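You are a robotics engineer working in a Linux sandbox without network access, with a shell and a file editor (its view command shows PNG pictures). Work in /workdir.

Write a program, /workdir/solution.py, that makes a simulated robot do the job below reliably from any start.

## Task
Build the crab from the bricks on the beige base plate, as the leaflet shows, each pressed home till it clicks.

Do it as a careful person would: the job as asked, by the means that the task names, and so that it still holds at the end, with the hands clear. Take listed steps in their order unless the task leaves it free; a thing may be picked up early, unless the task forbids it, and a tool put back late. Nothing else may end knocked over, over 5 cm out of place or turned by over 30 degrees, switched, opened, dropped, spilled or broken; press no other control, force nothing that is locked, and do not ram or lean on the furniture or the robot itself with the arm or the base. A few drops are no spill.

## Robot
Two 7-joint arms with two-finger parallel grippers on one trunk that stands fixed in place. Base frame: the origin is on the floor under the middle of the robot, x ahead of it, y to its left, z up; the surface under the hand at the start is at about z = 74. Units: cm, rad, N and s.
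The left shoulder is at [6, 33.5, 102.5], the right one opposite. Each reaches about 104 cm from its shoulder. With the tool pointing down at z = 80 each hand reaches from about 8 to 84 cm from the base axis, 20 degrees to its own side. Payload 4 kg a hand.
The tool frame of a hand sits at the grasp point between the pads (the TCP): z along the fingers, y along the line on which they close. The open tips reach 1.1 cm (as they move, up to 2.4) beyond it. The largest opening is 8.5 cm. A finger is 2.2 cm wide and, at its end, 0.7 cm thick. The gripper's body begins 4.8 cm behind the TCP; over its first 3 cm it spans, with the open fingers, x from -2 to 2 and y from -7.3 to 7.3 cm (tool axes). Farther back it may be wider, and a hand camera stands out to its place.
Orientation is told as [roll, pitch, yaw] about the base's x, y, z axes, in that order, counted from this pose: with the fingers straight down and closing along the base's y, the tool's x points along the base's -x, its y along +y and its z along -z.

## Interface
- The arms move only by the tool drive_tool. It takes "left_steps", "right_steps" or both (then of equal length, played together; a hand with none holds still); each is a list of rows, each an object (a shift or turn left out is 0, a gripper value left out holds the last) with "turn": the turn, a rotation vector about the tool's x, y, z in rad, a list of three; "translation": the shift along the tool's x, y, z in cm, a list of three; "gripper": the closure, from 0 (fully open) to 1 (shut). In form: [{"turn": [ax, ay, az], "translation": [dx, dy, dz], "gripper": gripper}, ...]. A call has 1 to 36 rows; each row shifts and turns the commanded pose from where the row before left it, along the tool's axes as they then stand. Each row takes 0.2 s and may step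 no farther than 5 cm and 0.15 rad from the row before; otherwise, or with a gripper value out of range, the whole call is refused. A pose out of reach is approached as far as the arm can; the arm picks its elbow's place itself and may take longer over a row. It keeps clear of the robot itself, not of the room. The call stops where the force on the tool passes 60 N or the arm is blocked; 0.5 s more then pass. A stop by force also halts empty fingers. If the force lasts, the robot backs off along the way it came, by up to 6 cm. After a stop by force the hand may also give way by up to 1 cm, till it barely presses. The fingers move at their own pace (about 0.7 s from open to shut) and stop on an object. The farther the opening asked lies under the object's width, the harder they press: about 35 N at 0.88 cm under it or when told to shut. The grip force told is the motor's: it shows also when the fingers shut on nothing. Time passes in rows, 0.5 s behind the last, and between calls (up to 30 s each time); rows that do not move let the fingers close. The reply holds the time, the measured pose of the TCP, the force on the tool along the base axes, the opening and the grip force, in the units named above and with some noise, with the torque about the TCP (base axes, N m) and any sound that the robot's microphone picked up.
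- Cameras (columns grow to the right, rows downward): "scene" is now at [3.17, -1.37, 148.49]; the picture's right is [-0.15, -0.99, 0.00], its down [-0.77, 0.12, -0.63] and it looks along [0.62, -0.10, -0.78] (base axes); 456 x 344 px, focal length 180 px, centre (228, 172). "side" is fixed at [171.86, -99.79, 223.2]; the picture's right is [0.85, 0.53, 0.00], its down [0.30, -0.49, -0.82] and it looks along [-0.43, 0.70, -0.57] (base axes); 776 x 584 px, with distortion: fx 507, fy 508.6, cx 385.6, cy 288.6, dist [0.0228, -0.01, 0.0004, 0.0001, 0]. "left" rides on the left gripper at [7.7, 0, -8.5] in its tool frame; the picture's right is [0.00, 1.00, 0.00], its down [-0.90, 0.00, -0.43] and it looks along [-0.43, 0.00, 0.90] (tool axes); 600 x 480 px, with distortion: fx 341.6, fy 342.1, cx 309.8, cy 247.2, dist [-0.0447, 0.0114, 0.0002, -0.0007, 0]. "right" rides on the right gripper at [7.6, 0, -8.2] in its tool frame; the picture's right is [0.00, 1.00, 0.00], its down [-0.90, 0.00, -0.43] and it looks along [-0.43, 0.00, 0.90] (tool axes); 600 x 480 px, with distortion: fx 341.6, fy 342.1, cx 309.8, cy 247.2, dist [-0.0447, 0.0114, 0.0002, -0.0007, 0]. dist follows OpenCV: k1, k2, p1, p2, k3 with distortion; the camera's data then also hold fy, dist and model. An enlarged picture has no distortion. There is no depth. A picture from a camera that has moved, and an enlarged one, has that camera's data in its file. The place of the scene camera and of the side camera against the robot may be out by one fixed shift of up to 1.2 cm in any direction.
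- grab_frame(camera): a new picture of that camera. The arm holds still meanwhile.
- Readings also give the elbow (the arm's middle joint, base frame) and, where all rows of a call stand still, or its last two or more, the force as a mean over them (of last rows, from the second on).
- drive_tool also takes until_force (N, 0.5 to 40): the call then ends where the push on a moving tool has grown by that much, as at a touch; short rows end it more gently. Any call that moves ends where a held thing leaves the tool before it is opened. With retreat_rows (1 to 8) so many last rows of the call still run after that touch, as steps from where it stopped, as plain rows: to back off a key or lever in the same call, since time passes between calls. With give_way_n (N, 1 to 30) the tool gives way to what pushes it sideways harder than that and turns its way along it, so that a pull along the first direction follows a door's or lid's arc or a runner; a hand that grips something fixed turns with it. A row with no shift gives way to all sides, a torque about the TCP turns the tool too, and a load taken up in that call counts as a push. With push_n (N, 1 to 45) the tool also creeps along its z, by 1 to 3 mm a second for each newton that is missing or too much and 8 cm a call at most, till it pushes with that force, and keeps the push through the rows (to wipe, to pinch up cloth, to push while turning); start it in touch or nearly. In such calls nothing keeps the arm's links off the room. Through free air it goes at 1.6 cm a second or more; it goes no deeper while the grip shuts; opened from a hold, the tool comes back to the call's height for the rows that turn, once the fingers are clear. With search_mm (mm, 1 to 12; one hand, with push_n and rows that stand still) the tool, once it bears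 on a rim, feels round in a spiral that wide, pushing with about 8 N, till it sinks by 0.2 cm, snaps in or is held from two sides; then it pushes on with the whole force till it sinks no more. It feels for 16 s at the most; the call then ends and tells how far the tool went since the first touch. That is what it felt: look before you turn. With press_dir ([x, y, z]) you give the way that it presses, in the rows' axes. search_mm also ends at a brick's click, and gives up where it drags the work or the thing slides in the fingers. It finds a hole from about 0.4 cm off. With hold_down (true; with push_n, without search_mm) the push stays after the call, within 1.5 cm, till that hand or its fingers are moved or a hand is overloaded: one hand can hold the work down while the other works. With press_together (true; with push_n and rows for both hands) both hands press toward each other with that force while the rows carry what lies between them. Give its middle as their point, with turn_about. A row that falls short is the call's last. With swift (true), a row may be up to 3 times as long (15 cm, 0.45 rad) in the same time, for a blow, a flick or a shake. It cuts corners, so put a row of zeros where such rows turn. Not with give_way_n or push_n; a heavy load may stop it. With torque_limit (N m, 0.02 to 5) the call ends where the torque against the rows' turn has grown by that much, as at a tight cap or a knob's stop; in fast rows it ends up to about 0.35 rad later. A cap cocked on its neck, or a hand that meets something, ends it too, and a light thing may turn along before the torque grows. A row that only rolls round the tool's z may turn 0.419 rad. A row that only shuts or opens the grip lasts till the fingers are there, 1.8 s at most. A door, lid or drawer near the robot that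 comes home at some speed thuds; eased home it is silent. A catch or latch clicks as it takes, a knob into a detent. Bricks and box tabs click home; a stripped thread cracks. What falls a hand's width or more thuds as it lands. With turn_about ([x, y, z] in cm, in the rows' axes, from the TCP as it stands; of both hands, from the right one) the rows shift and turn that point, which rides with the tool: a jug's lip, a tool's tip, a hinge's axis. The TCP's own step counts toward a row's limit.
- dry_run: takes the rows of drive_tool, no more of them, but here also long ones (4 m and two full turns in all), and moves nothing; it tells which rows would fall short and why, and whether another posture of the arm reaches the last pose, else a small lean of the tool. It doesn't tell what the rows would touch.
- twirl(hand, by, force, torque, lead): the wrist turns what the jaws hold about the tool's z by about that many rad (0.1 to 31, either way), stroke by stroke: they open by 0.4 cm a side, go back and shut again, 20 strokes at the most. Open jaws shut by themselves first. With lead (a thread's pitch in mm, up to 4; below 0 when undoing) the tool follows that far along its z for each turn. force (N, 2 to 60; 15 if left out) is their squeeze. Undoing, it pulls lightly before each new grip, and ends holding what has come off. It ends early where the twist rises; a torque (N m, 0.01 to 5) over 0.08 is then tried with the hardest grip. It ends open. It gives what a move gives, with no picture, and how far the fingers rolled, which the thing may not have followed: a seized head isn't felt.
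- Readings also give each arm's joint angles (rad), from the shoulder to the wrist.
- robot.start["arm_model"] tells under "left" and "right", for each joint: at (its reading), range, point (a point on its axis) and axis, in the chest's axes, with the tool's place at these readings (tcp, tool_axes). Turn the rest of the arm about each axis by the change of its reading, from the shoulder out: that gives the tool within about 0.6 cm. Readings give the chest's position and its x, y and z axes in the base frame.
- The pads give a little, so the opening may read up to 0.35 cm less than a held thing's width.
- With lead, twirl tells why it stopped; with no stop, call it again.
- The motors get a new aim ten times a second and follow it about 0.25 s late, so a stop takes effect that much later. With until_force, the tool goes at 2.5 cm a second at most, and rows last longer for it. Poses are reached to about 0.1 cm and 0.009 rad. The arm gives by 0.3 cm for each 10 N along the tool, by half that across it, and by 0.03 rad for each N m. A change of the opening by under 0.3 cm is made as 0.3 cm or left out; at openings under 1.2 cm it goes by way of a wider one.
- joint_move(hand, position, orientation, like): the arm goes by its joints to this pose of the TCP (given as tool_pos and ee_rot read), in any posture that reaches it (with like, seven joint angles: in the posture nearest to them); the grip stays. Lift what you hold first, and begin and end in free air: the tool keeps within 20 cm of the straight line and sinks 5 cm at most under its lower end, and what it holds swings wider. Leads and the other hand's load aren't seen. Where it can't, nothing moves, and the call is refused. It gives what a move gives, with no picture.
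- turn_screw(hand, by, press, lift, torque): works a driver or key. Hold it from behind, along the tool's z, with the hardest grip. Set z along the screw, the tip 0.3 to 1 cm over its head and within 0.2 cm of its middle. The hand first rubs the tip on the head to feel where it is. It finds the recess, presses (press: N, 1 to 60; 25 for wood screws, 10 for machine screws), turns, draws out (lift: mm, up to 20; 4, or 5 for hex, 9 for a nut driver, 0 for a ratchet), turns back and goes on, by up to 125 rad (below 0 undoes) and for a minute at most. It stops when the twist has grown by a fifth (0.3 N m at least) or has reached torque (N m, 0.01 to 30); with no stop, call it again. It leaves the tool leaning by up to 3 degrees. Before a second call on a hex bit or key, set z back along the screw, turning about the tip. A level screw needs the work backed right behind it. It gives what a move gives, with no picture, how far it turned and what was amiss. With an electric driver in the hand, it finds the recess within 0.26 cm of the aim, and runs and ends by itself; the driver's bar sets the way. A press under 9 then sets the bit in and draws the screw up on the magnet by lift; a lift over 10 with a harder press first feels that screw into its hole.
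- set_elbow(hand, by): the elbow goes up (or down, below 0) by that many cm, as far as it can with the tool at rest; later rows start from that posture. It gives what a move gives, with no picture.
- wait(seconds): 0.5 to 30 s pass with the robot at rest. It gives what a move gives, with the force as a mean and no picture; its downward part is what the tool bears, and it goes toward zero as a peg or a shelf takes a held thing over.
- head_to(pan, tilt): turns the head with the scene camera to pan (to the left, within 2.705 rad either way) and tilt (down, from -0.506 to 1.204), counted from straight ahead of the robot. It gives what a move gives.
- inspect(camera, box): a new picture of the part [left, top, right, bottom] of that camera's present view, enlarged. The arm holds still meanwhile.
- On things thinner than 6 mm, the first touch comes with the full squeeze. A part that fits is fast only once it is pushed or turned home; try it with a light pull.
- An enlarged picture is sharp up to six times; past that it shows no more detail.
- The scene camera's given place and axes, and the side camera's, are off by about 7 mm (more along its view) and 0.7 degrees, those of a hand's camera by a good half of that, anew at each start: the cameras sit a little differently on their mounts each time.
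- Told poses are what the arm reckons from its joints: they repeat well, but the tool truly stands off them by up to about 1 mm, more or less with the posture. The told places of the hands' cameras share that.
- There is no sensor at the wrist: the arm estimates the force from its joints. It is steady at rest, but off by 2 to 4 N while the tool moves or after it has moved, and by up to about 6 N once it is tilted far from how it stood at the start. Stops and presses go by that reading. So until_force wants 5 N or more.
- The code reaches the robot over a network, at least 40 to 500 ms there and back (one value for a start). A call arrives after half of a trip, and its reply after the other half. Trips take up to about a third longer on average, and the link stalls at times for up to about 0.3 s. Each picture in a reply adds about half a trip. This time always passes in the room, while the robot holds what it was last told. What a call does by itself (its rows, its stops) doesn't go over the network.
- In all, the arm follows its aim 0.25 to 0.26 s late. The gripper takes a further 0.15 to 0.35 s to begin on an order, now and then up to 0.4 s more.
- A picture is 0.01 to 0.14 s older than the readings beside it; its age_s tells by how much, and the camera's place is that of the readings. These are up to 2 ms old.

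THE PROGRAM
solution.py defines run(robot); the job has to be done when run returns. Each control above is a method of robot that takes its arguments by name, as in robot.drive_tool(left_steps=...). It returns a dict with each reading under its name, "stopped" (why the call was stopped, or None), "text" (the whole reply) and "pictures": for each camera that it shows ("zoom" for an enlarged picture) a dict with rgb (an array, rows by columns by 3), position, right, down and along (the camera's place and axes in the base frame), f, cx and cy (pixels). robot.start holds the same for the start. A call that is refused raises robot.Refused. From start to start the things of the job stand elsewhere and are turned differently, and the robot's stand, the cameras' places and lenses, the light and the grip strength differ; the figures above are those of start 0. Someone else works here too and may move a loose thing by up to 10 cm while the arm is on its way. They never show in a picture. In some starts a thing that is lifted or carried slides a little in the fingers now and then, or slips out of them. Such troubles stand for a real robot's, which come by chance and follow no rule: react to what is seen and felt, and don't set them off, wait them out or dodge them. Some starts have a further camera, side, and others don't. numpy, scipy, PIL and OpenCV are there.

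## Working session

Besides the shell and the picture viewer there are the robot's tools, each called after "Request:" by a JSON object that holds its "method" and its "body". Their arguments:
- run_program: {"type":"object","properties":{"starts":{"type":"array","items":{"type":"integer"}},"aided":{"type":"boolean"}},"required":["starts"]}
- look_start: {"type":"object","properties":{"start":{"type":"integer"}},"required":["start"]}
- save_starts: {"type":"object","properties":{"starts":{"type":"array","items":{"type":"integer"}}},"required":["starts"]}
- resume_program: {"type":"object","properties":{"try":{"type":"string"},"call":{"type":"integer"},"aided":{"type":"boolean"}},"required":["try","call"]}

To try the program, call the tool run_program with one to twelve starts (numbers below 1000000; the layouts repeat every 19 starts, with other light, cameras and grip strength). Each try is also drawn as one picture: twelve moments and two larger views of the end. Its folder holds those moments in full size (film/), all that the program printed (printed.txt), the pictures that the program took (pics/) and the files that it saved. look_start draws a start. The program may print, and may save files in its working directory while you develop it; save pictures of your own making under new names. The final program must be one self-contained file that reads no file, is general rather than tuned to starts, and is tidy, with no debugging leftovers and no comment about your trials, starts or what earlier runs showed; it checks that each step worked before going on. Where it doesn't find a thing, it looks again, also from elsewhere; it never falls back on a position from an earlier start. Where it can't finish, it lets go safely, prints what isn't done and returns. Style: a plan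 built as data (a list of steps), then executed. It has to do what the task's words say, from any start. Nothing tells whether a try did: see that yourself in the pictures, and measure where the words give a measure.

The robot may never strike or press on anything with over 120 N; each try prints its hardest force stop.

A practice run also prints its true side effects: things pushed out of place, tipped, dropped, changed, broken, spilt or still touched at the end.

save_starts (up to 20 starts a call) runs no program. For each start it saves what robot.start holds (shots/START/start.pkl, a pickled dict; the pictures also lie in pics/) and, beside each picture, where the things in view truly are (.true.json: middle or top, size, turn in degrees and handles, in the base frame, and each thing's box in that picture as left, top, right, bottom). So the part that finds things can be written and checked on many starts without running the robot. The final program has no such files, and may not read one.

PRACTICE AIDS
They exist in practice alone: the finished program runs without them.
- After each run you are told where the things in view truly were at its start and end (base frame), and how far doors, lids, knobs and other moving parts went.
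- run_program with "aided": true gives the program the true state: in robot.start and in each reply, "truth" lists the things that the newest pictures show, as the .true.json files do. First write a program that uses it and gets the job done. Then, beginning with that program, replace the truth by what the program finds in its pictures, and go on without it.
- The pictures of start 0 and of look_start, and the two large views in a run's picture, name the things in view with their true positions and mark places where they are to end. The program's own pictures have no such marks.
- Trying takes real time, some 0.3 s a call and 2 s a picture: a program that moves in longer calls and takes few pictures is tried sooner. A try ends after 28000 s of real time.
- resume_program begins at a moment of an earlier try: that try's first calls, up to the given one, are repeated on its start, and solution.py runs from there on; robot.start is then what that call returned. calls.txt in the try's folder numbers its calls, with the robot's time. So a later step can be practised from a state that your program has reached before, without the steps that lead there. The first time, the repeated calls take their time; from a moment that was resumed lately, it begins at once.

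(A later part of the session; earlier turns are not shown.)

View /workdir/dev/a.png

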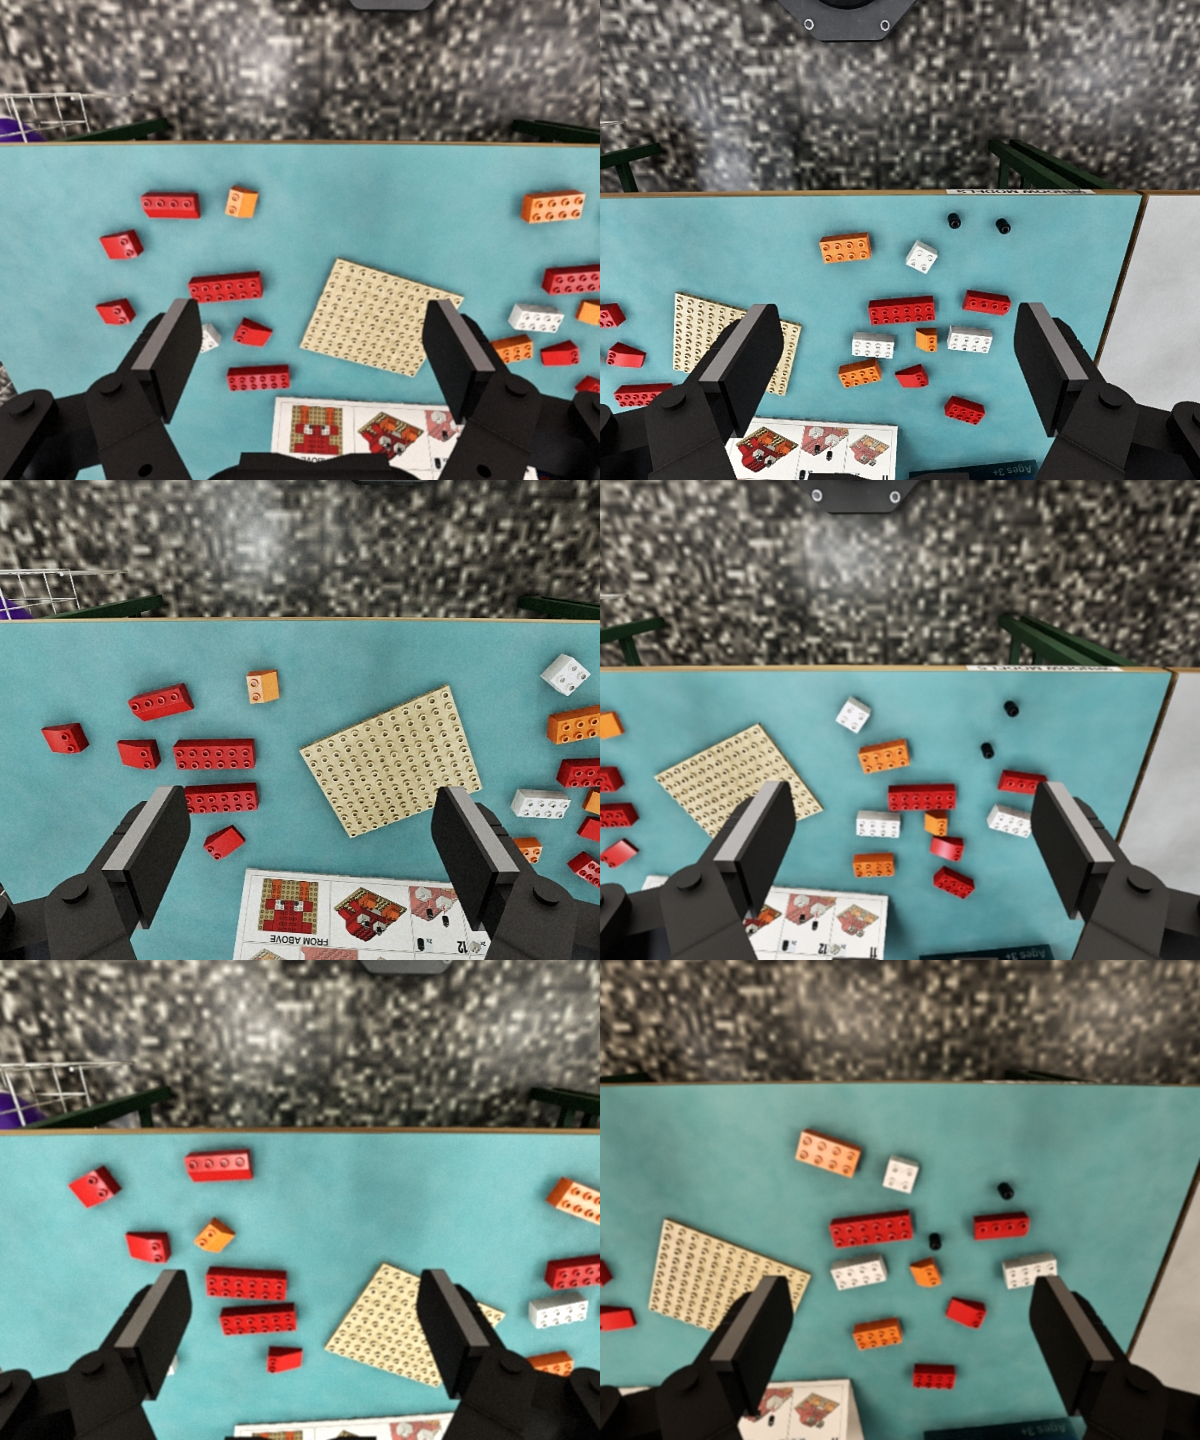

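View /workdir/dev/b.png

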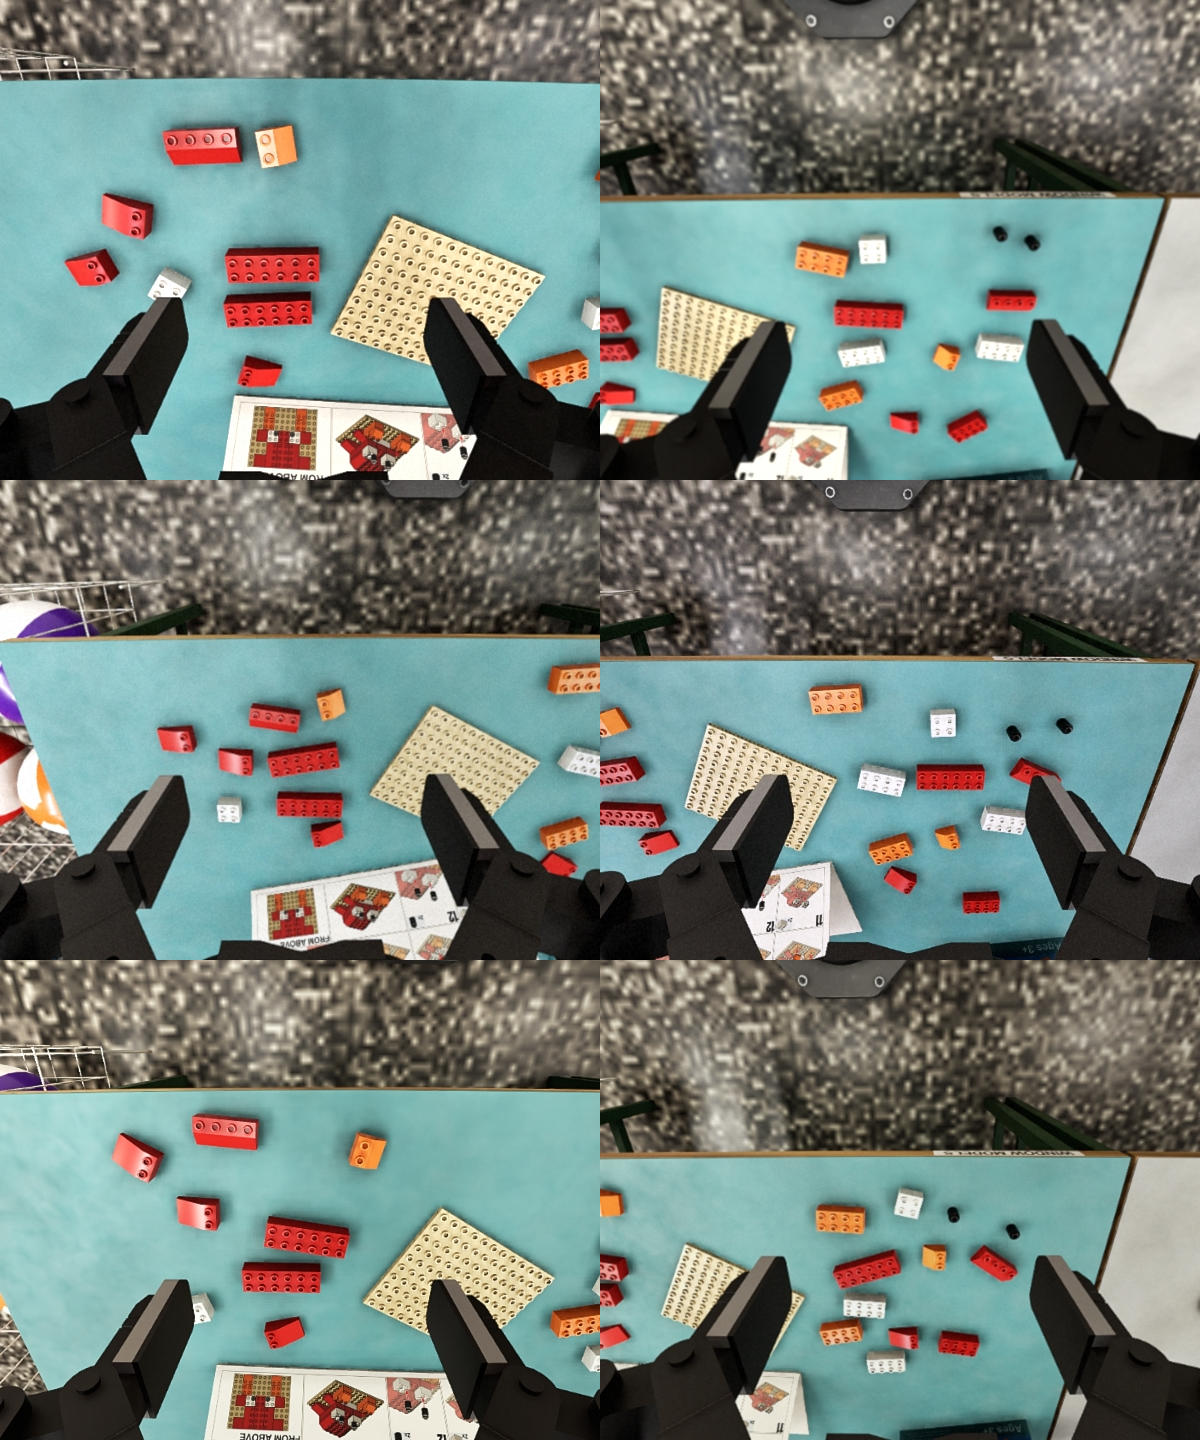

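```bash
cd /workdir && cat > dev/base.py <<'E'
import numpy as np, cv2, pickle
from scipy.spatial.transform import Rotation as Rot
R0=np.diag([-1.,1.,-1.])
def rot_of(rpy): return Rot.from_euler('xyz',rpy).as_matrix()@R0
class Arm:
    def __init__(s,robot,name,st):
        s.r=robot; s.n=name; s.st=st
    def pose(s):
        return np.array(s.st['r'][s.n+'_tool_pos']), rot_of(s.st['r'][s.n+'_ee_rot'])
    def rows(s,p,R,grip=None,step=4.0,turn=0.14,start=None):
        p0,Ra=start or s.pose()
        rv=Rot.from_matrix(Ra.T@R).as_rotvec()
        n=max(1,int(np.ceil(max(np.linalg.norm(p-p0)/step,np.linalg.norm(rv)/turn))))
        out=[]
        for i in range(n):
            Ri=Ra@Rot.from_rotvec(rv*i/n).as_matrix()
            row={'translation':(Ri.T@(p-p0)/n).tolist(),'turn':(rv/n).tolist()}
            if grip is not None: row['gripper']=grip
            out.append(row)
        return out
    def drive(s,rows,**k):
        for i in range(0,len(rows),36):
            r=s.r.drive_tool(**{s.n+'_steps':rows[i:i+36]},**k)
            s.st['r']=r
        return r
    def go(s,p,R,grip=None,**k):
        return s.drive(s.rows(np.array(p,float),R,grip),**k)
E
cat dev/base.py > solution.py; cat >> solution.py <<'E'
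def run(robot):
    st={'r':robot.start}
    R=Arm(robot,'right',st); L=Arm(robot,'left',st)
    r=R.go([66,-11,100],rot_of([0,-0.75,0]))
    print(r['text']); print(r.keys(), r['pictures'].keys())
    r=robot.grab_frame(camera='right'); print(r['text']); print(r.keys(), r['pictures'].keys())
    for x in (100,230,360):
        for y in (40,140,240):
            r=robot.inspect(camera='right',box=[x,y,x+150,y+120])
    print(r['text']); print({k:v if k!='rgb' else v.shape for k,v in r['pictures']['zoom'].items()})
E
```

```text
(no output)
```

Request:
{"method": "run_program", "body": {"starts": [0]}}

```text
start 0: the program ran to its end; ended at 4 s after 11 calls; force stops 0; side effects: none; picture: runs/002_start0/film.png
truly, at the start (base frame, cm): beige base plate middle [73.2, -11.7, 74.5], turned -109.0 degrees; white two-by-four brick middle [71.0, 26.2, 75.2], turned 81.0 degrees; white two-by-four brick middle [72.0, 11.1, 75.2], turned -96.0 degrees; red two-by-three sloped brick middle [71.3, -50.0, 75.2], turned -76.0 degrees; red two-by-three sloped brick middle [79.3, 17.2, 75.2], turned -66.0 degrees; red two-by-three sloped brick middle [75.0, -30.1, 75.2], turned 60.0 degrees; red two-by-three sloped brick middle [60.7, -46.5, 75.2], turned -77.0 degrees; orange two-by-four brick middle [78.1, 8.6, 75.2], turned -74.0 degrees; orange two-by-four brick middle [55.0, 8.2, 75.2], turned 96.0 degrees; orange two-by-two sloped brick middle [54.8, -30.0, 75.2], turned 73.0 degrees; orange two-by-two sloped brick middle [71.1, 19.5, 75.2], turned -89.0 degrees; red two-by-six brick middle [83.6, -29.8, 75.2], turned -86.0 degrees; red two-by-six brick middle [66.8, -33.2, 75.2], turned -84.0 degrees; red two-by-six brick middle [65.4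, 15.7, 75.2], turned -85.0 degrees; red two-by-four brick middle [87.2, 26.6, 75.2], turned 66.0 degrees; red two-by-four sloped brick middle [64.6, 28.3, 75.2], turned -10.0 degrees
truly, at the end (base frame, cm): beige base plate middle [73.2, -11.7, 74.5], turned -109.0 degrees; white two-by-four brick middle [71.0, 26.2, 75.2], turned 81.0 degrees; white two-by-four brick middle [72.0, 11.1, 75.2], turned -96.0 degrees; red two-by-three sloped brick middle [71.3, -50.0, 75.2], turned -76.0 degrees; red two-by-three sloped brick middle [79.3, 17.2, 75.2], turned -66.0 degrees; red two-by-three sloped brick middle [75.0, -30.1, 75.2], turned 60.0 degrees; red two-by-three sloped brick middle [60.7, -46.5, 75.2], turned -77.0 degrees; orange two-by-four brick middle [78.1, 8.6, 75.2], turned -74.0 degrees; orange two-by-four brick middle [55.0, 8.2, 75.2], turned 96.0 degrees; orange two-by-two sloped brick middle [54.8, -30.0, 75.2], turned 73.0 degrees; orange two-by-two sloped brick middle [71.1, 19.5, 75.2], turned -89.0 degrees; red two-by-six brick middle [83.6, -29.8, 75.2], turned -86.0 degrees; red two-by-six brick middle [66.8, -33.2, 75.2], turned -84.0 degrees; red two-by-six brick middle [65.4, 15.7, 75.2], turned -85.0 degrees; red two-by-four brick middle [87.2, 26.6, 75.2], turned 66.0 degrees; red two-by-four sloped brick middle [64.6, 28.3, 75.2], turned -10.0 degrees
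clock: 1.9
left_tool_pos: [42.93, 16.53, 108.32]
left_ee_rot: [0.0, 0.0, 0.0]
left_wrist_force: [-0.1, 0.0, -0.2]
left_moment: [0.05, -0.01, 0.08]
left_width: 8.51
left_gripper_force: 0.1
left_joint angles: [-0.005, 0.269, -0.565, 1.47, 0.145, 1.445, 2.581]
left_elbow: [16.91, 33.7, 143.11]
right_tool_pos: [66.07, -11.01, 99.93]
right_ee_rot: [0.0, -0.749, -0.003]
right_wrist_force: [0.8, -0.6, 0.8]
right_moment: [0.0, 0.29, -0.07]
right_width: 8.51
right_gripper_force: 0.0
right_joint angles: [0.272, 0.49, -0.351, 1.693, 1.122, 0.578, 1.752]
right_elbow: [25.1, -28.31, 139.7]
right joints allow a turn about the tool's z of: [6.283, -1.396]
chest position: [0.01, -0.01, 102.47]
chest axes: [[1.0, 0.0, 0.0], [0.0, 1.0, 0.0], [0.0, 0.0, 1.0]]
head pan, tilt: [-0.155, 0.89]
dict_keys(['stopped', 'text', 'clock', 'left_tool_pos', 'left_ee_rot', 'left_wrist_force', 'left_moment', 'left_width', 'left_gripper_force', 'left_joint angles', 'left_elbow', 'right_tool_pos', 'right_ee_rot', 'right_wrist_force', 'right_moment', 'right_width', 'right_gripper_force', 'right_joint angles', 'right_elbow', "right joints allow a turn about the tool's z of", 'chest position', 'chest axes', 'head pan, tilt', 'pictures']) dict_keys([])
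taken
dict_keys(['stopped', 'text', 'taken', 'pictures']) dict_keys(['right'])
3.90 times; it has an f, cx and cy of its own
{'position': array([ 54.93, -10.96, 100.77]), 'right': array([1.7e-03, 1.0e+00, 6.0e-04]), 'down': array([ 0.3648, -0.0012,  0.9311]), 'along': array([ 0.9311, -0.0013, -0.3648]), 'f': 1331.5, 'cx': -196.1, 'cy': 29.8, 'age_s': 0.039, 'rgb': (479, 600, 3)}
```

```bash
cd /workdir && ls -R runs/002_start0 | head -60; cat runs/002_start0/calls.txt
```

```text
runs/002_start0:
calls.txt
film
film.png
pics
printed.txt
solution.py

runs/002_start0/film:
00_0s.png
01_0s.png
02_0s.png
03_0s.png
04_0s.png
05_0s.png
06_4s.png
07_4s.png
08_4s.png
09_4s.png
10_4s.png
11_4s.png

runs/002_start0/pics:
000_left.json
000_left.png
000_right.json
000_right.png
000_scene.json
000_scene.png
000_side.json
000_side.png
002_right.json
002_right.png
003_zoom.json
003_zoom.png
004_zoom.json
004_zoom.png
005_zoom.json
005_zoom.png
006_zoom.json
006_zoom.png
007_zoom.json
007_zoom.png
008_zoom.json
008_zoom.png
009_zoom.json
009_zoom.png
010_zoom.json
010_zoom.png
011_zoom.json
011_zoom.png
1 1.9 s drive_tool
2 2.0 s grab_frame
3 2.1 s inspect
4 2.3 s inspect
5 2.5 s inspect
6 2.6 s inspect
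7 2.8 s inspect
8 3.0 s inspect
9 3.2 s inspect
10 3.3 s inspect
11 3.5 s inspect
```

View /workdir/runs/002_start0/film.png

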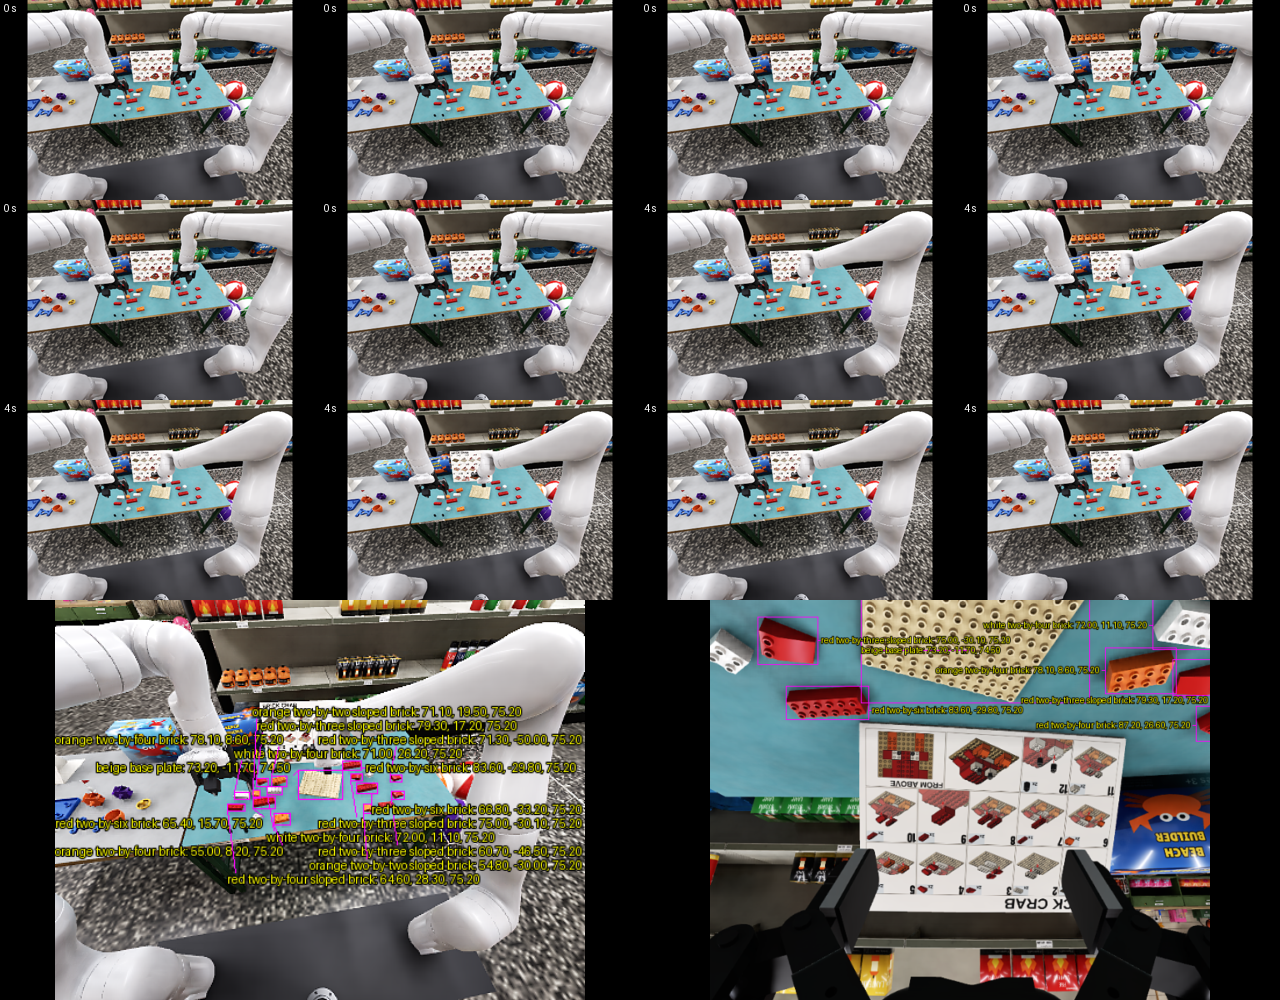

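```bash
cd /workdir && cat dev/base.py > solution.py; cat >> solution.py <<'E'
def run(robot):
    st={'r':robot.start}
    R=Arm(robot,'right',st); L=Arm(robot,'left',st)
    r=R.go([74,-11,104],rot_of([0,-0.75,0]))
    r=robot.grab_frame(camera='right')
    p=r['pictures']['right']
    pickle.dump(p,open('full.pkl','wb'))
    zs=[]
    for x in range(80,560,80):
        for y in range(10,400,64):
            r=robot.inspect(camera='right',box=[x,y,x+100,y+80])
            zs.append(r['pictures']['zoom'])
    pickle.dump(zs,open('zs.pkl','wb'))
E
python3 - <<'E'
from PIL import Image
Image.open('/workdir/runs/002_start0/pics/002_right.png').rotate(180).resize((1200,960)).save('/workdir/dev/a.png')
E
```

```text
(no output)
```

Request:
{"method": "run_program", "body": {"starts": [0]}}

```text
start 0: the program ran to its end; ended at 10 s after 44 calls; force stops 0; side effects: none; picture: runs/003_start0/film.png
truly, at the start (base frame, cm): beige base plate middle [73.2, -11.7, 74.5], turned -109.0 degrees; white two-by-four brick middle [71.0, 26.2, 75.2], turned 81.0 degrees; white two-by-four brick middle [72.0, 11.1, 75.2], turned -96.0 degrees; red two-by-three sloped brick middle [71.3, -50.0, 75.2], turned -76.0 degrees; red two-by-three sloped brick middle [79.3, 17.2, 75.2], turned -66.0 degrees; red two-by-three sloped brick middle [75.0, -30.1, 75.2], turned 60.0 degrees; red two-by-three sloped brick middle [60.7, -46.5, 75.2], turned -77.0 degrees; orange two-by-four brick middle [78.1, 8.6, 75.2], turned -74.0 degrees; orange two-by-four brick middle [55.0, 8.2, 75.2], turned 96.0 degrees; orange two-by-two sloped brick middle [54.8, -30.0, 75.2], turned 73.0 degrees; orange two-by-two sloped brick middle [71.1, 19.5, 75.2], turned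 -89.0 degrees; red two-by-six brick middle [83.6, -29.8, 75.2], turned -86.0 degrees; red two-by-six brick middle [66.8, -33.2, 75.2], turned -84.0 degrees; red two-by-six brick middle [65.4, 15.7, 75.2], turned -85.0 degrees; red two-by-four brick middle [87.2, 26.6, 75.2], turned 66.0 degrees; red two-by-four sloped brick middle [64.6, 28.3, 75.2], turned -10.0 degrees
truly, at the end (base frame, cm): beige base plate middle [73.2, -11.7, 74.5], turned -109.0 degrees; white two-by-four brick middle [71.0, 26.2, 75.2], turned 81.0 degrees; white two-by-four brick middle [72.0, 11.1, 75.2], turned -96.0 degrees; red two-by-three sloped brick middle [71.3, -50.0, 75.2], turned -76.0 degrees; red two-by-three sloped brick middle [79.3, 17.2, 75.2], turned -66.0 degrees; red two-by-three sloped brick middle [75.0, -30.1, 75.2], turned 60.0 degrees; red two-by-three sloped brick middle [60.7, -46.5, 75.2], turned -77.0 degrees; orange two-by-four brick middle [78.1, 8.6, 75.2], turned -74.0 degrees; orange two-by-four brick middle [55.0, 8.2, 75.2], turned 96.0 degrees; orange two-by-two sloped brick middle [54.8, -30.0, 75.2], turned 73.0 degrees; orange two-by-two sloped brick middle [71.1, 19.5, 75.2], turned -89.0 degrees; red two-by-six brick middle [83.6, -29.8, 75.2], turned -86.0 degrees; red two-by-six brick middle [66.8, -33.2, 75.2], turned -84.0 degrees; red two-by-six brick middle [65.4, 15.7, 75.2], turned -85.0 degrees; red two-by-four brick middle [87.2, 26.6, 75.2], turned 66.0 degrees; red two-by-four sloped brick middle [64.6, 28.3, 75.2], turned -10.0 degrees
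```

```bash
cd /workdir && ls runs/003_start0 && python3 - <<'E'
import pickle,numpy as np,cv2
from PIL import Image
zs=pickle.load(open('runs/003_start0/zs.pkl','rb'))
p=pickle.load(open('runs/003_start0/full.pkl','rb'))
Image.fromarray(p['rgb']).save('dev/a.png')
F=341.6*6
W,H=3600,2880
acc=np.zeros((H,W,3),np.float32);wt=np.zeros((H,W),np.float32)
Rm=np.array([p['right'],p['down'],p['along']])
K=np.array([[F,0,309.8*6],[0,F,247.2*6],[0,0,1]])
for z in zs:
    Kz=np.array([[z['f'],0,z['cx']],[0,z['f'],z['cy']],[0,0,1]])
    Rz=np.array([z['right'],z['down'],z['along']])
    Hm=K@Rm@Rz.T@np.linalg.inv(Kz)
    h,w=z['rgb'].shape[:2]
    m=np.outer(np.minimum(np.arange(h)+1,h-np.arange(h)),np.minimum(np.arange(w)+1,w-np.arange(w))).astype(np.float32)
    acc+=cv2.warpPerspective(z['rgb'].astype(np.float32)*m[...,None],Hm,(W,H))
    wt+=cv2.warpPerspective(m,Hm,(W,H))
im=(acc/np.maximum(wt,1e-6)[...,None]).clip(0,255).astype(np.uint8)
Image.fromarray(im).save('dev/mosaic.png')
Image.fromarray(im).resize((1200,960)).save('dev/b.png')
print(p['position'],p['along'])
E
```

```text
calls.txt
film
film.png
full.pkl
pics
printed.txt
solution.py
zs.pkl
[ 62.99 -11.14 104.9 ] [ 0.9313  0.0026 -0.3641]
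```

View /workdir/dev/b.png

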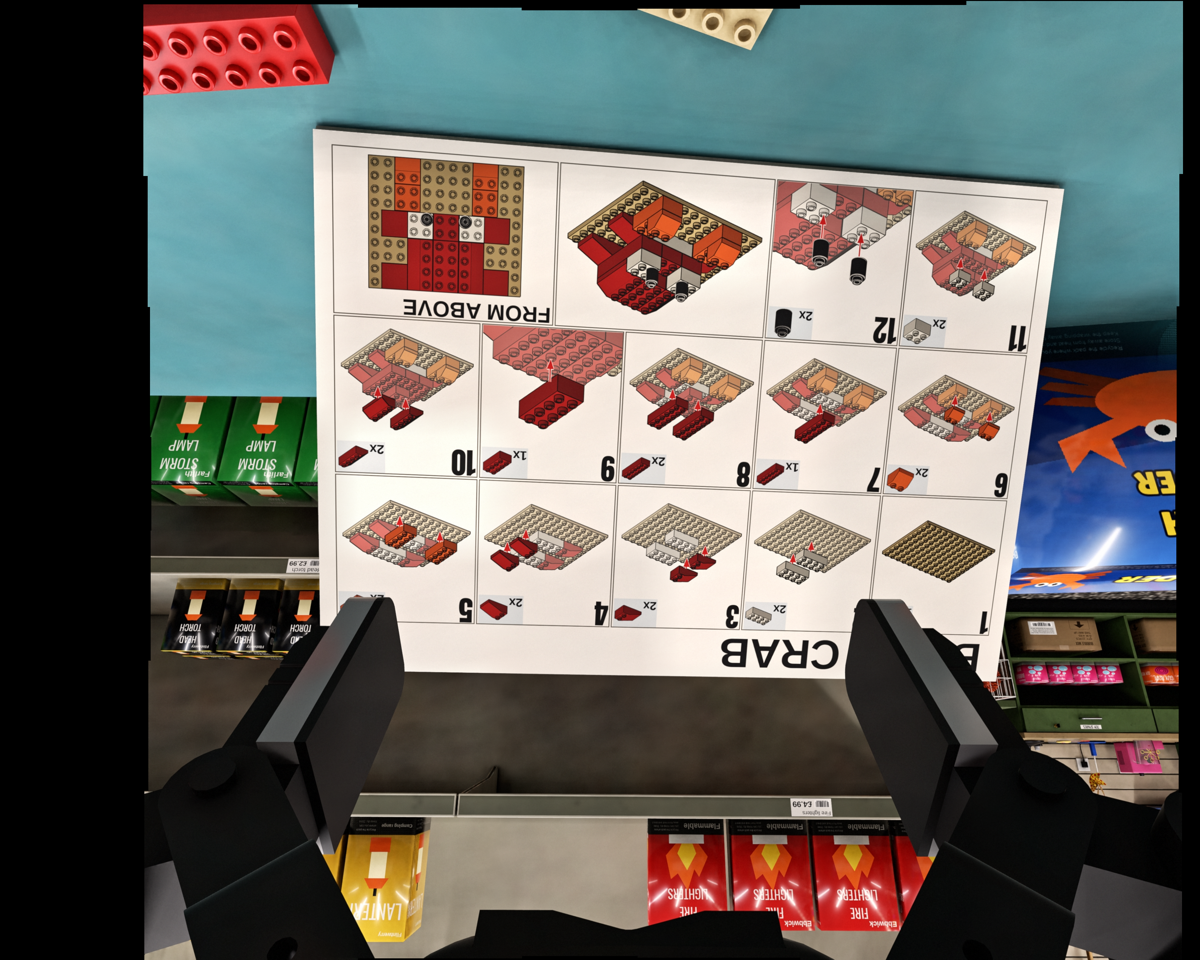

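```bash
cd /workdir && python3 - <<'E'
import numpy as np,cv2
im=cv2.imread('dev/mosaic.png')
src=np.float32([[996,681],[321,671],[313,128],[1064,188]])*3
W,H=2970,2100
Hm=cv2.getPerspectiveTransform(src,np.float32([[0,0],[W,0],[W,H],[0,H]]))
o=cv2.warpPerspective(im,Hm,(W,H),flags=cv2.INTER_CUBIC)
cv2.imwrite('dev/leaflet.png',o)
cv2.imwrite('dev/a.png',cv2.resize(o,(1485,1050),interpolation=cv2.INTER_AREA))
cv2.imwrite('dev/b.png',cv2.resize(o[1400:2080,1150:2950],None,fx=1,fy=1))
E
```

```text
(no output)
```

View /workdir/dev/a.png

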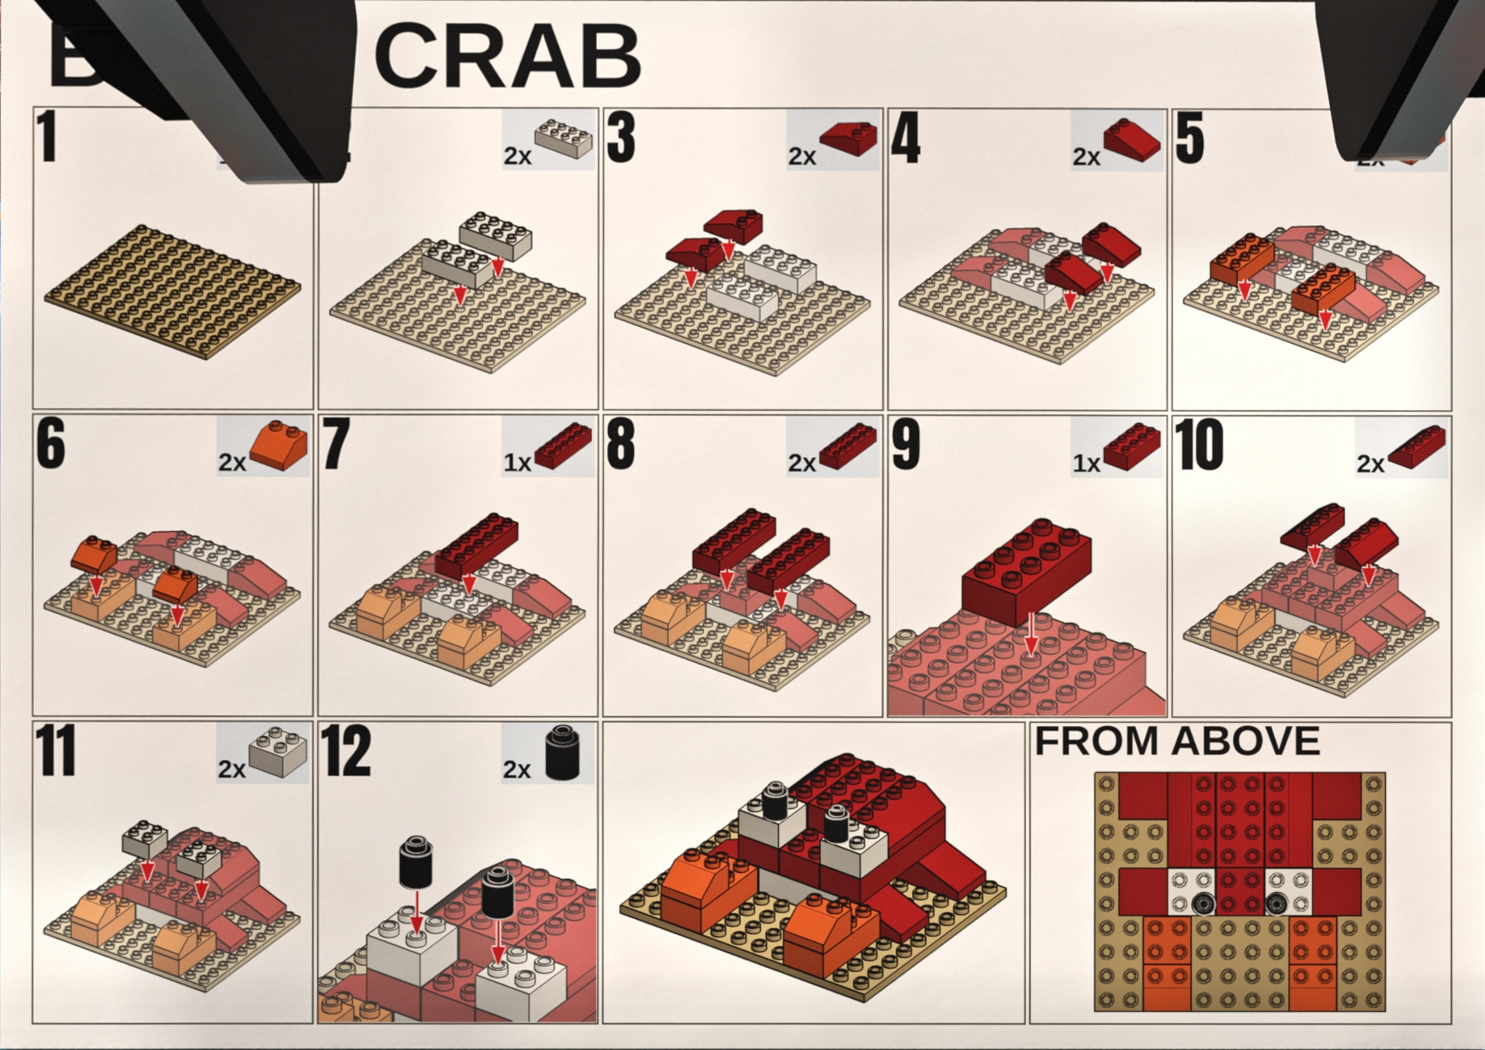

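View /workdir/dev/b.png

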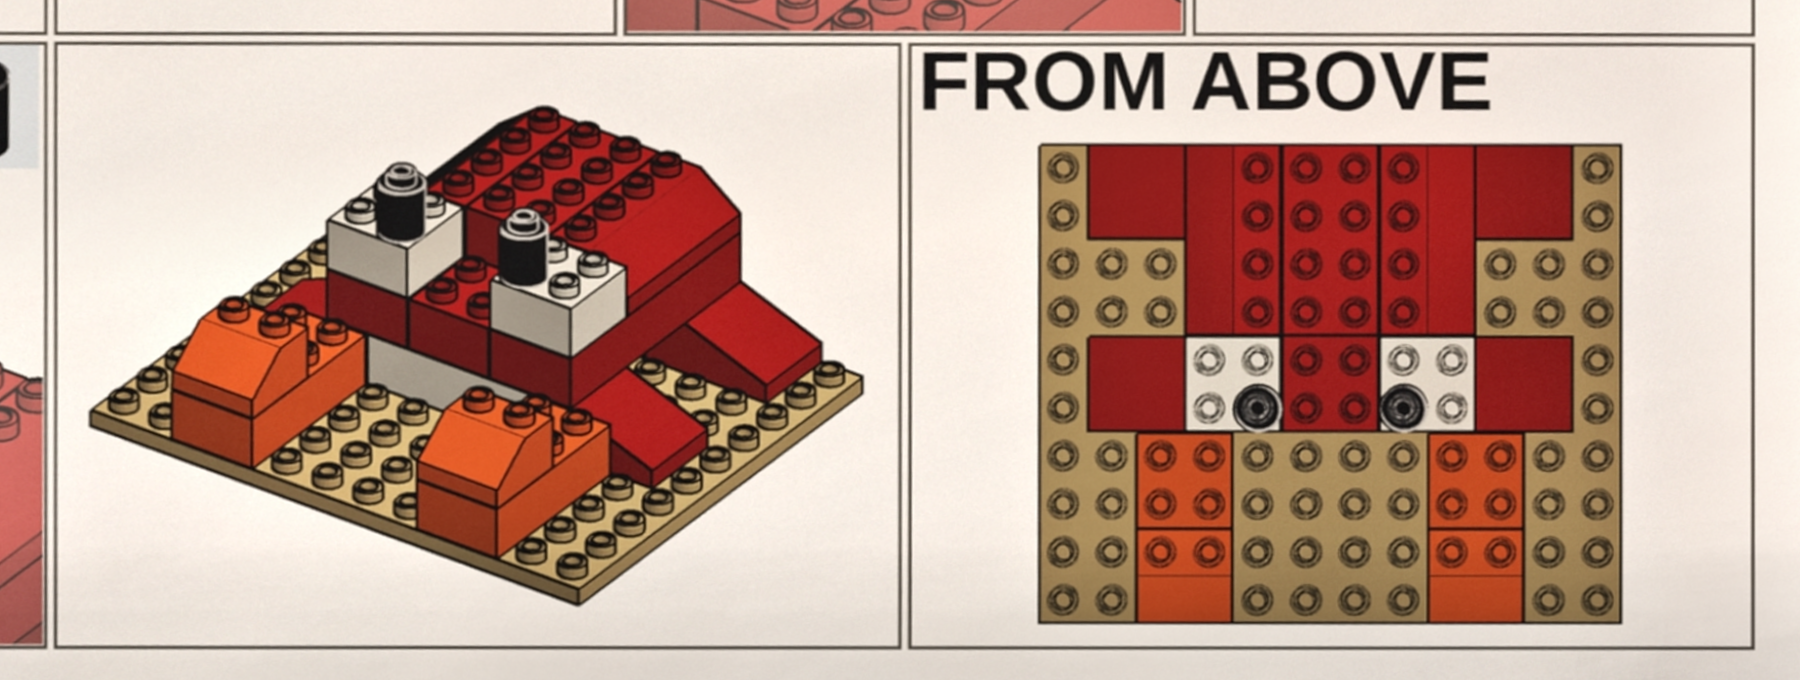

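```bash
cd /workdir
cat dev/base.py > solution.py; cat >> solution.py <<'E'
def brief(r,n):
    print('  ',r['clock'],r[n+'_tool_pos'],r[n+'_ee_rot'],'F',r[n+'_wrist_force'],'w',r[n+'_width'],r[n+'_gripper_force'],r['stopped'],[l for l in r['text'].split('\n') if not l.startswith(('left_','right_','chest','head','clock','right j','left j'))])
def run(robot):
    st={'r':robot.start}
    R=Arm(robot,'right',st); L=Arm(robot,'left',st)
    D=rot_of([0,0,0])
    r=R.go([55,-12,80],D); brief(r,'right')
    for i in range(3):
        r=R.drive([{'translation':[0,0,0]}]); brief(r,'right')
    for i in range(3):
        r=R.drive([{'translation':[0.03,0,0]}]); brief(r,'right')
    for g in (0,0.25,0.45,0.62,0.8,1.0):
        r=R.go([55,-12,77.2],D,grip=g); r=R.drive([{'gripper':g}]*3)
        r=R.drive([{'translation':[0,0,0.1]}]*30,until_force=5); print(g); brief(r,'right')
        r=robot.wait(seconds=0.5); st['r']=r; brief(r,'right')
    r=R.go([55,-12,82],D)
    r=R.go([69,-11,82],D)
    r=R.go([69,-11,78.2],D)
    r=R.drive([{'translation':[0,0,0.1]}]*30,until_force=8); brief(r,'right')
    r=R.drive([{'translation':[0.5,0,0]}]*16,push_n=10); brief(r,'right')
    r=R.drive([{'translation':[0,0,-2]}]*4); brief(r,'right')
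    r=robot.grab_frame(camera='scene'); print([t for t in r['truth'] if 'plate' in t['name']] if isinstance(r['truth'],list) else r['truth'])
    for p in ([78,-11,77],[75,-11,77],[80,-33,77]):
        r=robot.dry_run(right_steps=R.rows(np.array(p,float),D,step=100)); print(p,r['text'],r.keys())
E
```

```text
(no output)
```

Request:
{"method": "run_program", "body": {"starts": [0], "aided": true}}

```text
start 0: the program ran to its end; ended at 66 s after 41 calls; force stops 0; side effects: none; picture: runs/004_start0/film.png
truly, at the start (base frame, cm): beige base plate middle [73.2, -11.7, 74.5], turned -109.0 degrees; white two-by-four brick middle [71.0, 26.2, 75.2], turned 81.0 degrees; white two-by-four brick middle [72.0, 11.1, 75.2], turned -96.0 degrees; red two-by-three sloped brick middle [71.3, -50.0, 75.2], turned -76.0 degrees; red two-by-three sloped brick middle [79.3, 17.2, 75.2], turned -66.0 degrees; red two-by-three sloped brick middle [75.0, -30.1, 75.2], turned 60.0 degrees; red two-by-three sloped brick middle [60.7, -46.5, 75.2], turned -77.0 degrees; orange two-by-four brick middle [78.1, 8.6, 75.2], turned -74.0 degrees; orange two-by-four brick middle [55.0, 8.2, 75.2], turned 96.0 degrees; orange two-by-two sloped brick middle [54.8, -30.0, 75.2], turned 73.0 degrees; orange two-by-two sloped brick middle [71.1, 19.5, 75.2], turned -89.0 degrees; red two-by-six brick middle [83.6, -29.8, 75.2], turned -86.0 degrees; red two-by-six brick middle [66.8, -33.2, 75.2], turned -84.0 degrees; red two-by-six brick middle [65.4, 15.7, 75.2], turned -85.0 degrees; red two-by-four brick middle [87.2, 26.6, 75.2], turned 66.0 degrees; red two-by-four sloped brick middle [64.6, 28.3, 75.2], turned -10.0 degrees
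truly, at the end (base frame, cm): beige base plate middle [65.5, -10.9, 74.5], turned -102.0 degrees; white two-by-four brick middle [71.0, 26.2, 75.2], turned 81.0 degrees; white two-by-four brick middle [72.0, 11.1, 75.2], turned -96.0 degrees; red two-by-three sloped brick middle [71.3, -50.0, 75.2], turned -76.0 degrees; red two-by-three sloped brick middle [79.3, 17.2, 75.2], turned -66.0 degrees; red two-by-three sloped brick middle [75.0, -30.1, 75.2], turned 60.0 degrees; red two-by-three sloped brick middle [60.7, -46.5, 75.2], turned -77.0 degrees; orange two-by-four brick middle [78.1, 8.6, 75.2], turned -74.0 degrees; orange two-by-four brick middle [55.0, 8.2, 75.2], turned 96.0 degrees; orange two-by-two sloped brick middle [54.8, -30.0, 75.2], turned 73.0 degrees; orange two-by-two sloped brick middle [71.1, 19.5, 75.2], turned -89.0 degrees; red two-by-six brick middle [83.6, -29.8, 75.2], turned -86.0 degrees; red two-by-six brick middle [66.8, -33.2, 75.2], turned -84.0 degrees; red two-by-six brick middle [65.4, 15.7, 75.2], turned -85.0 degrees; red two-by-four brick middle [87.2, 26.6, 75.2], turned 66.0 degrees; red two-by-four sloped brick middle [64.6, 28.3, 75.2], turned -10.0 degrees
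, -0.001] F [-0.2, -0.8, 0.2] w 1.73 0.6 stopped in row 13 (right hand): the force on the tool changed by as much as was asked; the commanded pose now lies on the row's line, as far along as the tool got ["stopped in row 13 (right hand): the force on the tool changed by as much as was asked; the commanded pose now lies on the row's line, as far along as the tool got"]
   46.4 [54.97, -12.0, 76.37] [0.002, 0.0, -0.001] F [-0.4, -0.8, -0.5] w 1.73 0.1 None []
1.0
   51.6 [55.05, -12.03, 76.32] [-0.005, 0.0, 0.0] F [-0.2, 0.0, -1.0] w 0.0 25.7 stopped in row 10 (right hand): the force on the tool changed by as much as was asked; the commanded pose now lies on the row's line, as far along as the tool got ["stopped in row 10 (right hand): the force on the tool changed by as much as was asked; the commanded pose now lies on the row's line, as far along as the tool got"]
   52.7 [55.06, -12.03, 76.32] [-0.005, -0.002, 0.0] F [-0.4, -0.1, -1.4] w 0.0 25.2 None []
   59.8 [69.0, -10.99, 77.37] [0.0, -0.002, 0.002] F [0.0, 0.1, 0.0] w 0.0 25.2 stopped in row 15 (right hand): the force on the tool changed by as much as was asked; the commanded pose now lies on the row's line, as far along as the tool got ["stopped in row 15 (right hand): the force on the tool changed by as much as was asked; the commanded pose now lies on the row's line, as far along as the tool got"]
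   63.6 [61.31, -10.94, 77.38] [0.005, -0.012, -0.002] F [4.2, 0.2, 9.0] w 0.0 24.9 None []
   65.0 [60.97, -11.09, 84.65] [0.007, -0.002, -0.002] F [1.4, -0.2, -0.8] w 0.0 25.8 None []
[{'name': 'beige base plate', 'centre': [65.5, -10.9, 74.5], 'size': [19.2, 16.0, 1.1], 'yaw': -102.0, 'tilt': 0, 'foot_top_z': [74.0, 75.1]}]
[78, -11, 77] right hand would fall short: row 1 (row 1: joint 4 at its end (1 is at the shoulder); short by 2.3 cm and 0.0 rad; no clear posture reaches the last pose from here; it does with the tool turned by [0.192, -0.192, 0.0] rad about the base axes) dict_keys(['stopped', 'text', 'right hand would fall short', 'truth', 'pictures'])
[75, -11, 77] every row is in reach dict_keys(['stopped', 'text', 'every row is in reach', 'truth', 'pictures'])
[80, -33, 77] right hand would fall short: row 1 (row 1: joint 7 at its end (1 is at the shoulder); short by 1.5 cm and 0.0 rad; no clear posture reaches the last pose from here; it does with the tool turned by [0.0, -0.262, 0.0] rad about the base axes) dict_keys(['stopped', 'text', 'right hand would fall short', 'truth', 'pictures'])
```

```bash
cd /workdir && cut -c1-130 runs/004_start0/printed.txt | head -24
```

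```text
   2.7 [55.04, -12.04, 80.06] [0.002, 0.0, -0.005] F [-0.2, 0.2, 0.9] w 8.51 0.0 None []
   4.3 [55.04, -12.05, 79.96] [0.002, 0.001, -0.005] F [-0.1, -0.1, 0.1] w 8.51 0.0 None []
   5.1 [55.04, -12.05, 79.95] [0.002, 0.001, -0.005] F [-0.2, -0.2, 0.4] w 8.51 0.1 None []
   5.9 [55.04, -12.05, 79.96] [0.002, 0.001, -0.005] F [-0.2, -0.1, 0.3] w 8.51 0.1 None []
   6.7 [55.04, -12.05, 79.96] [0.002, 0.001, -0.005] F [-0.1, -0.1, 0.2] w 8.51 0.1 None []
   7.5 [54.93, -12.04, 79.95] [0.002, 0.0, -0.005] F [-0.2, 0.2, 0.4] w 8.51 0.0 None []
   8.4 [54.94, -12.04, 79.95] [0.002, 0.001, -0.005] F [-0.2, 0.1, 0.4] w 8.51 0.1 None []
0
   16.1 [55.0, -12.03, 75.04] [-0.002, -0.002, 0.005] F [1.7, -0.8, 1.7] w 8.51 0.1 stopped in row 25 (right hand): the force on t
   17.2 [55.0, -12.02, 75.04] [-0.002, -0.002, 0.005] F [1.8, -0.5, 1.2] w 8.51 0.1 None []
0.25
   24.2 [54.97, -11.99, 75.73] [0.0, -0.002, 0.005] F [1.3, 0.3, 1.1] w 6.44 0.0 stopped in row 19 (right hand): the force on the 
   25.3 [54.97, -11.98, 75.74] [-0.002, -0.002, 0.005] F [1.2, 0.5, 0.6] w 6.44 0.1 None []
0.45
   31.5 [54.97, -11.99, 76.09] [0.0, 0.004, -0.003] F [0.9, 0.6, -0.2] w 4.72 0.6 stopped in row 16 (right hand): the force on the
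   32.6 [54.98, -11.98, 76.09] [0.0, 0.004, -0.003] F [1.1, 0.7, -0.8] w 4.72 0.4 None []
0.62
   38.5 [54.99, -12.01, 76.28] [0.002, 0.0, -0.001] F [0.7, -1.2, 0.1] w 3.24 0.7 stopped in row 13 (right hand): the force on the
   39.6 [55.01, -12.0, 76.28] [0.002, 0.0, -0.001] F [0.7, -1.0, -0.6] w 3.24 0.0 None []
0.8
   45.3 [54.96, -12.01, 76.37] [0.002, 0.0, -0.001] F [-0.2, -0.8, 0.2] w 1.73 0.6 stopped in row 13 (right hand): the force on th
   46.4 [54.97, -12.0, 76.37] [0.002, 0.0, -0.001] F [-0.4, -0.8, -0.5] w 1.73 0.1 None []
1.0
   51.6 [55.05, -12.03, 76.32] [-0.005, 0.0, 0.0] F [-0.2, 0.0, -1.0] w 0.0 25.7 stopped in row 10 (right hand): the force on the 
```

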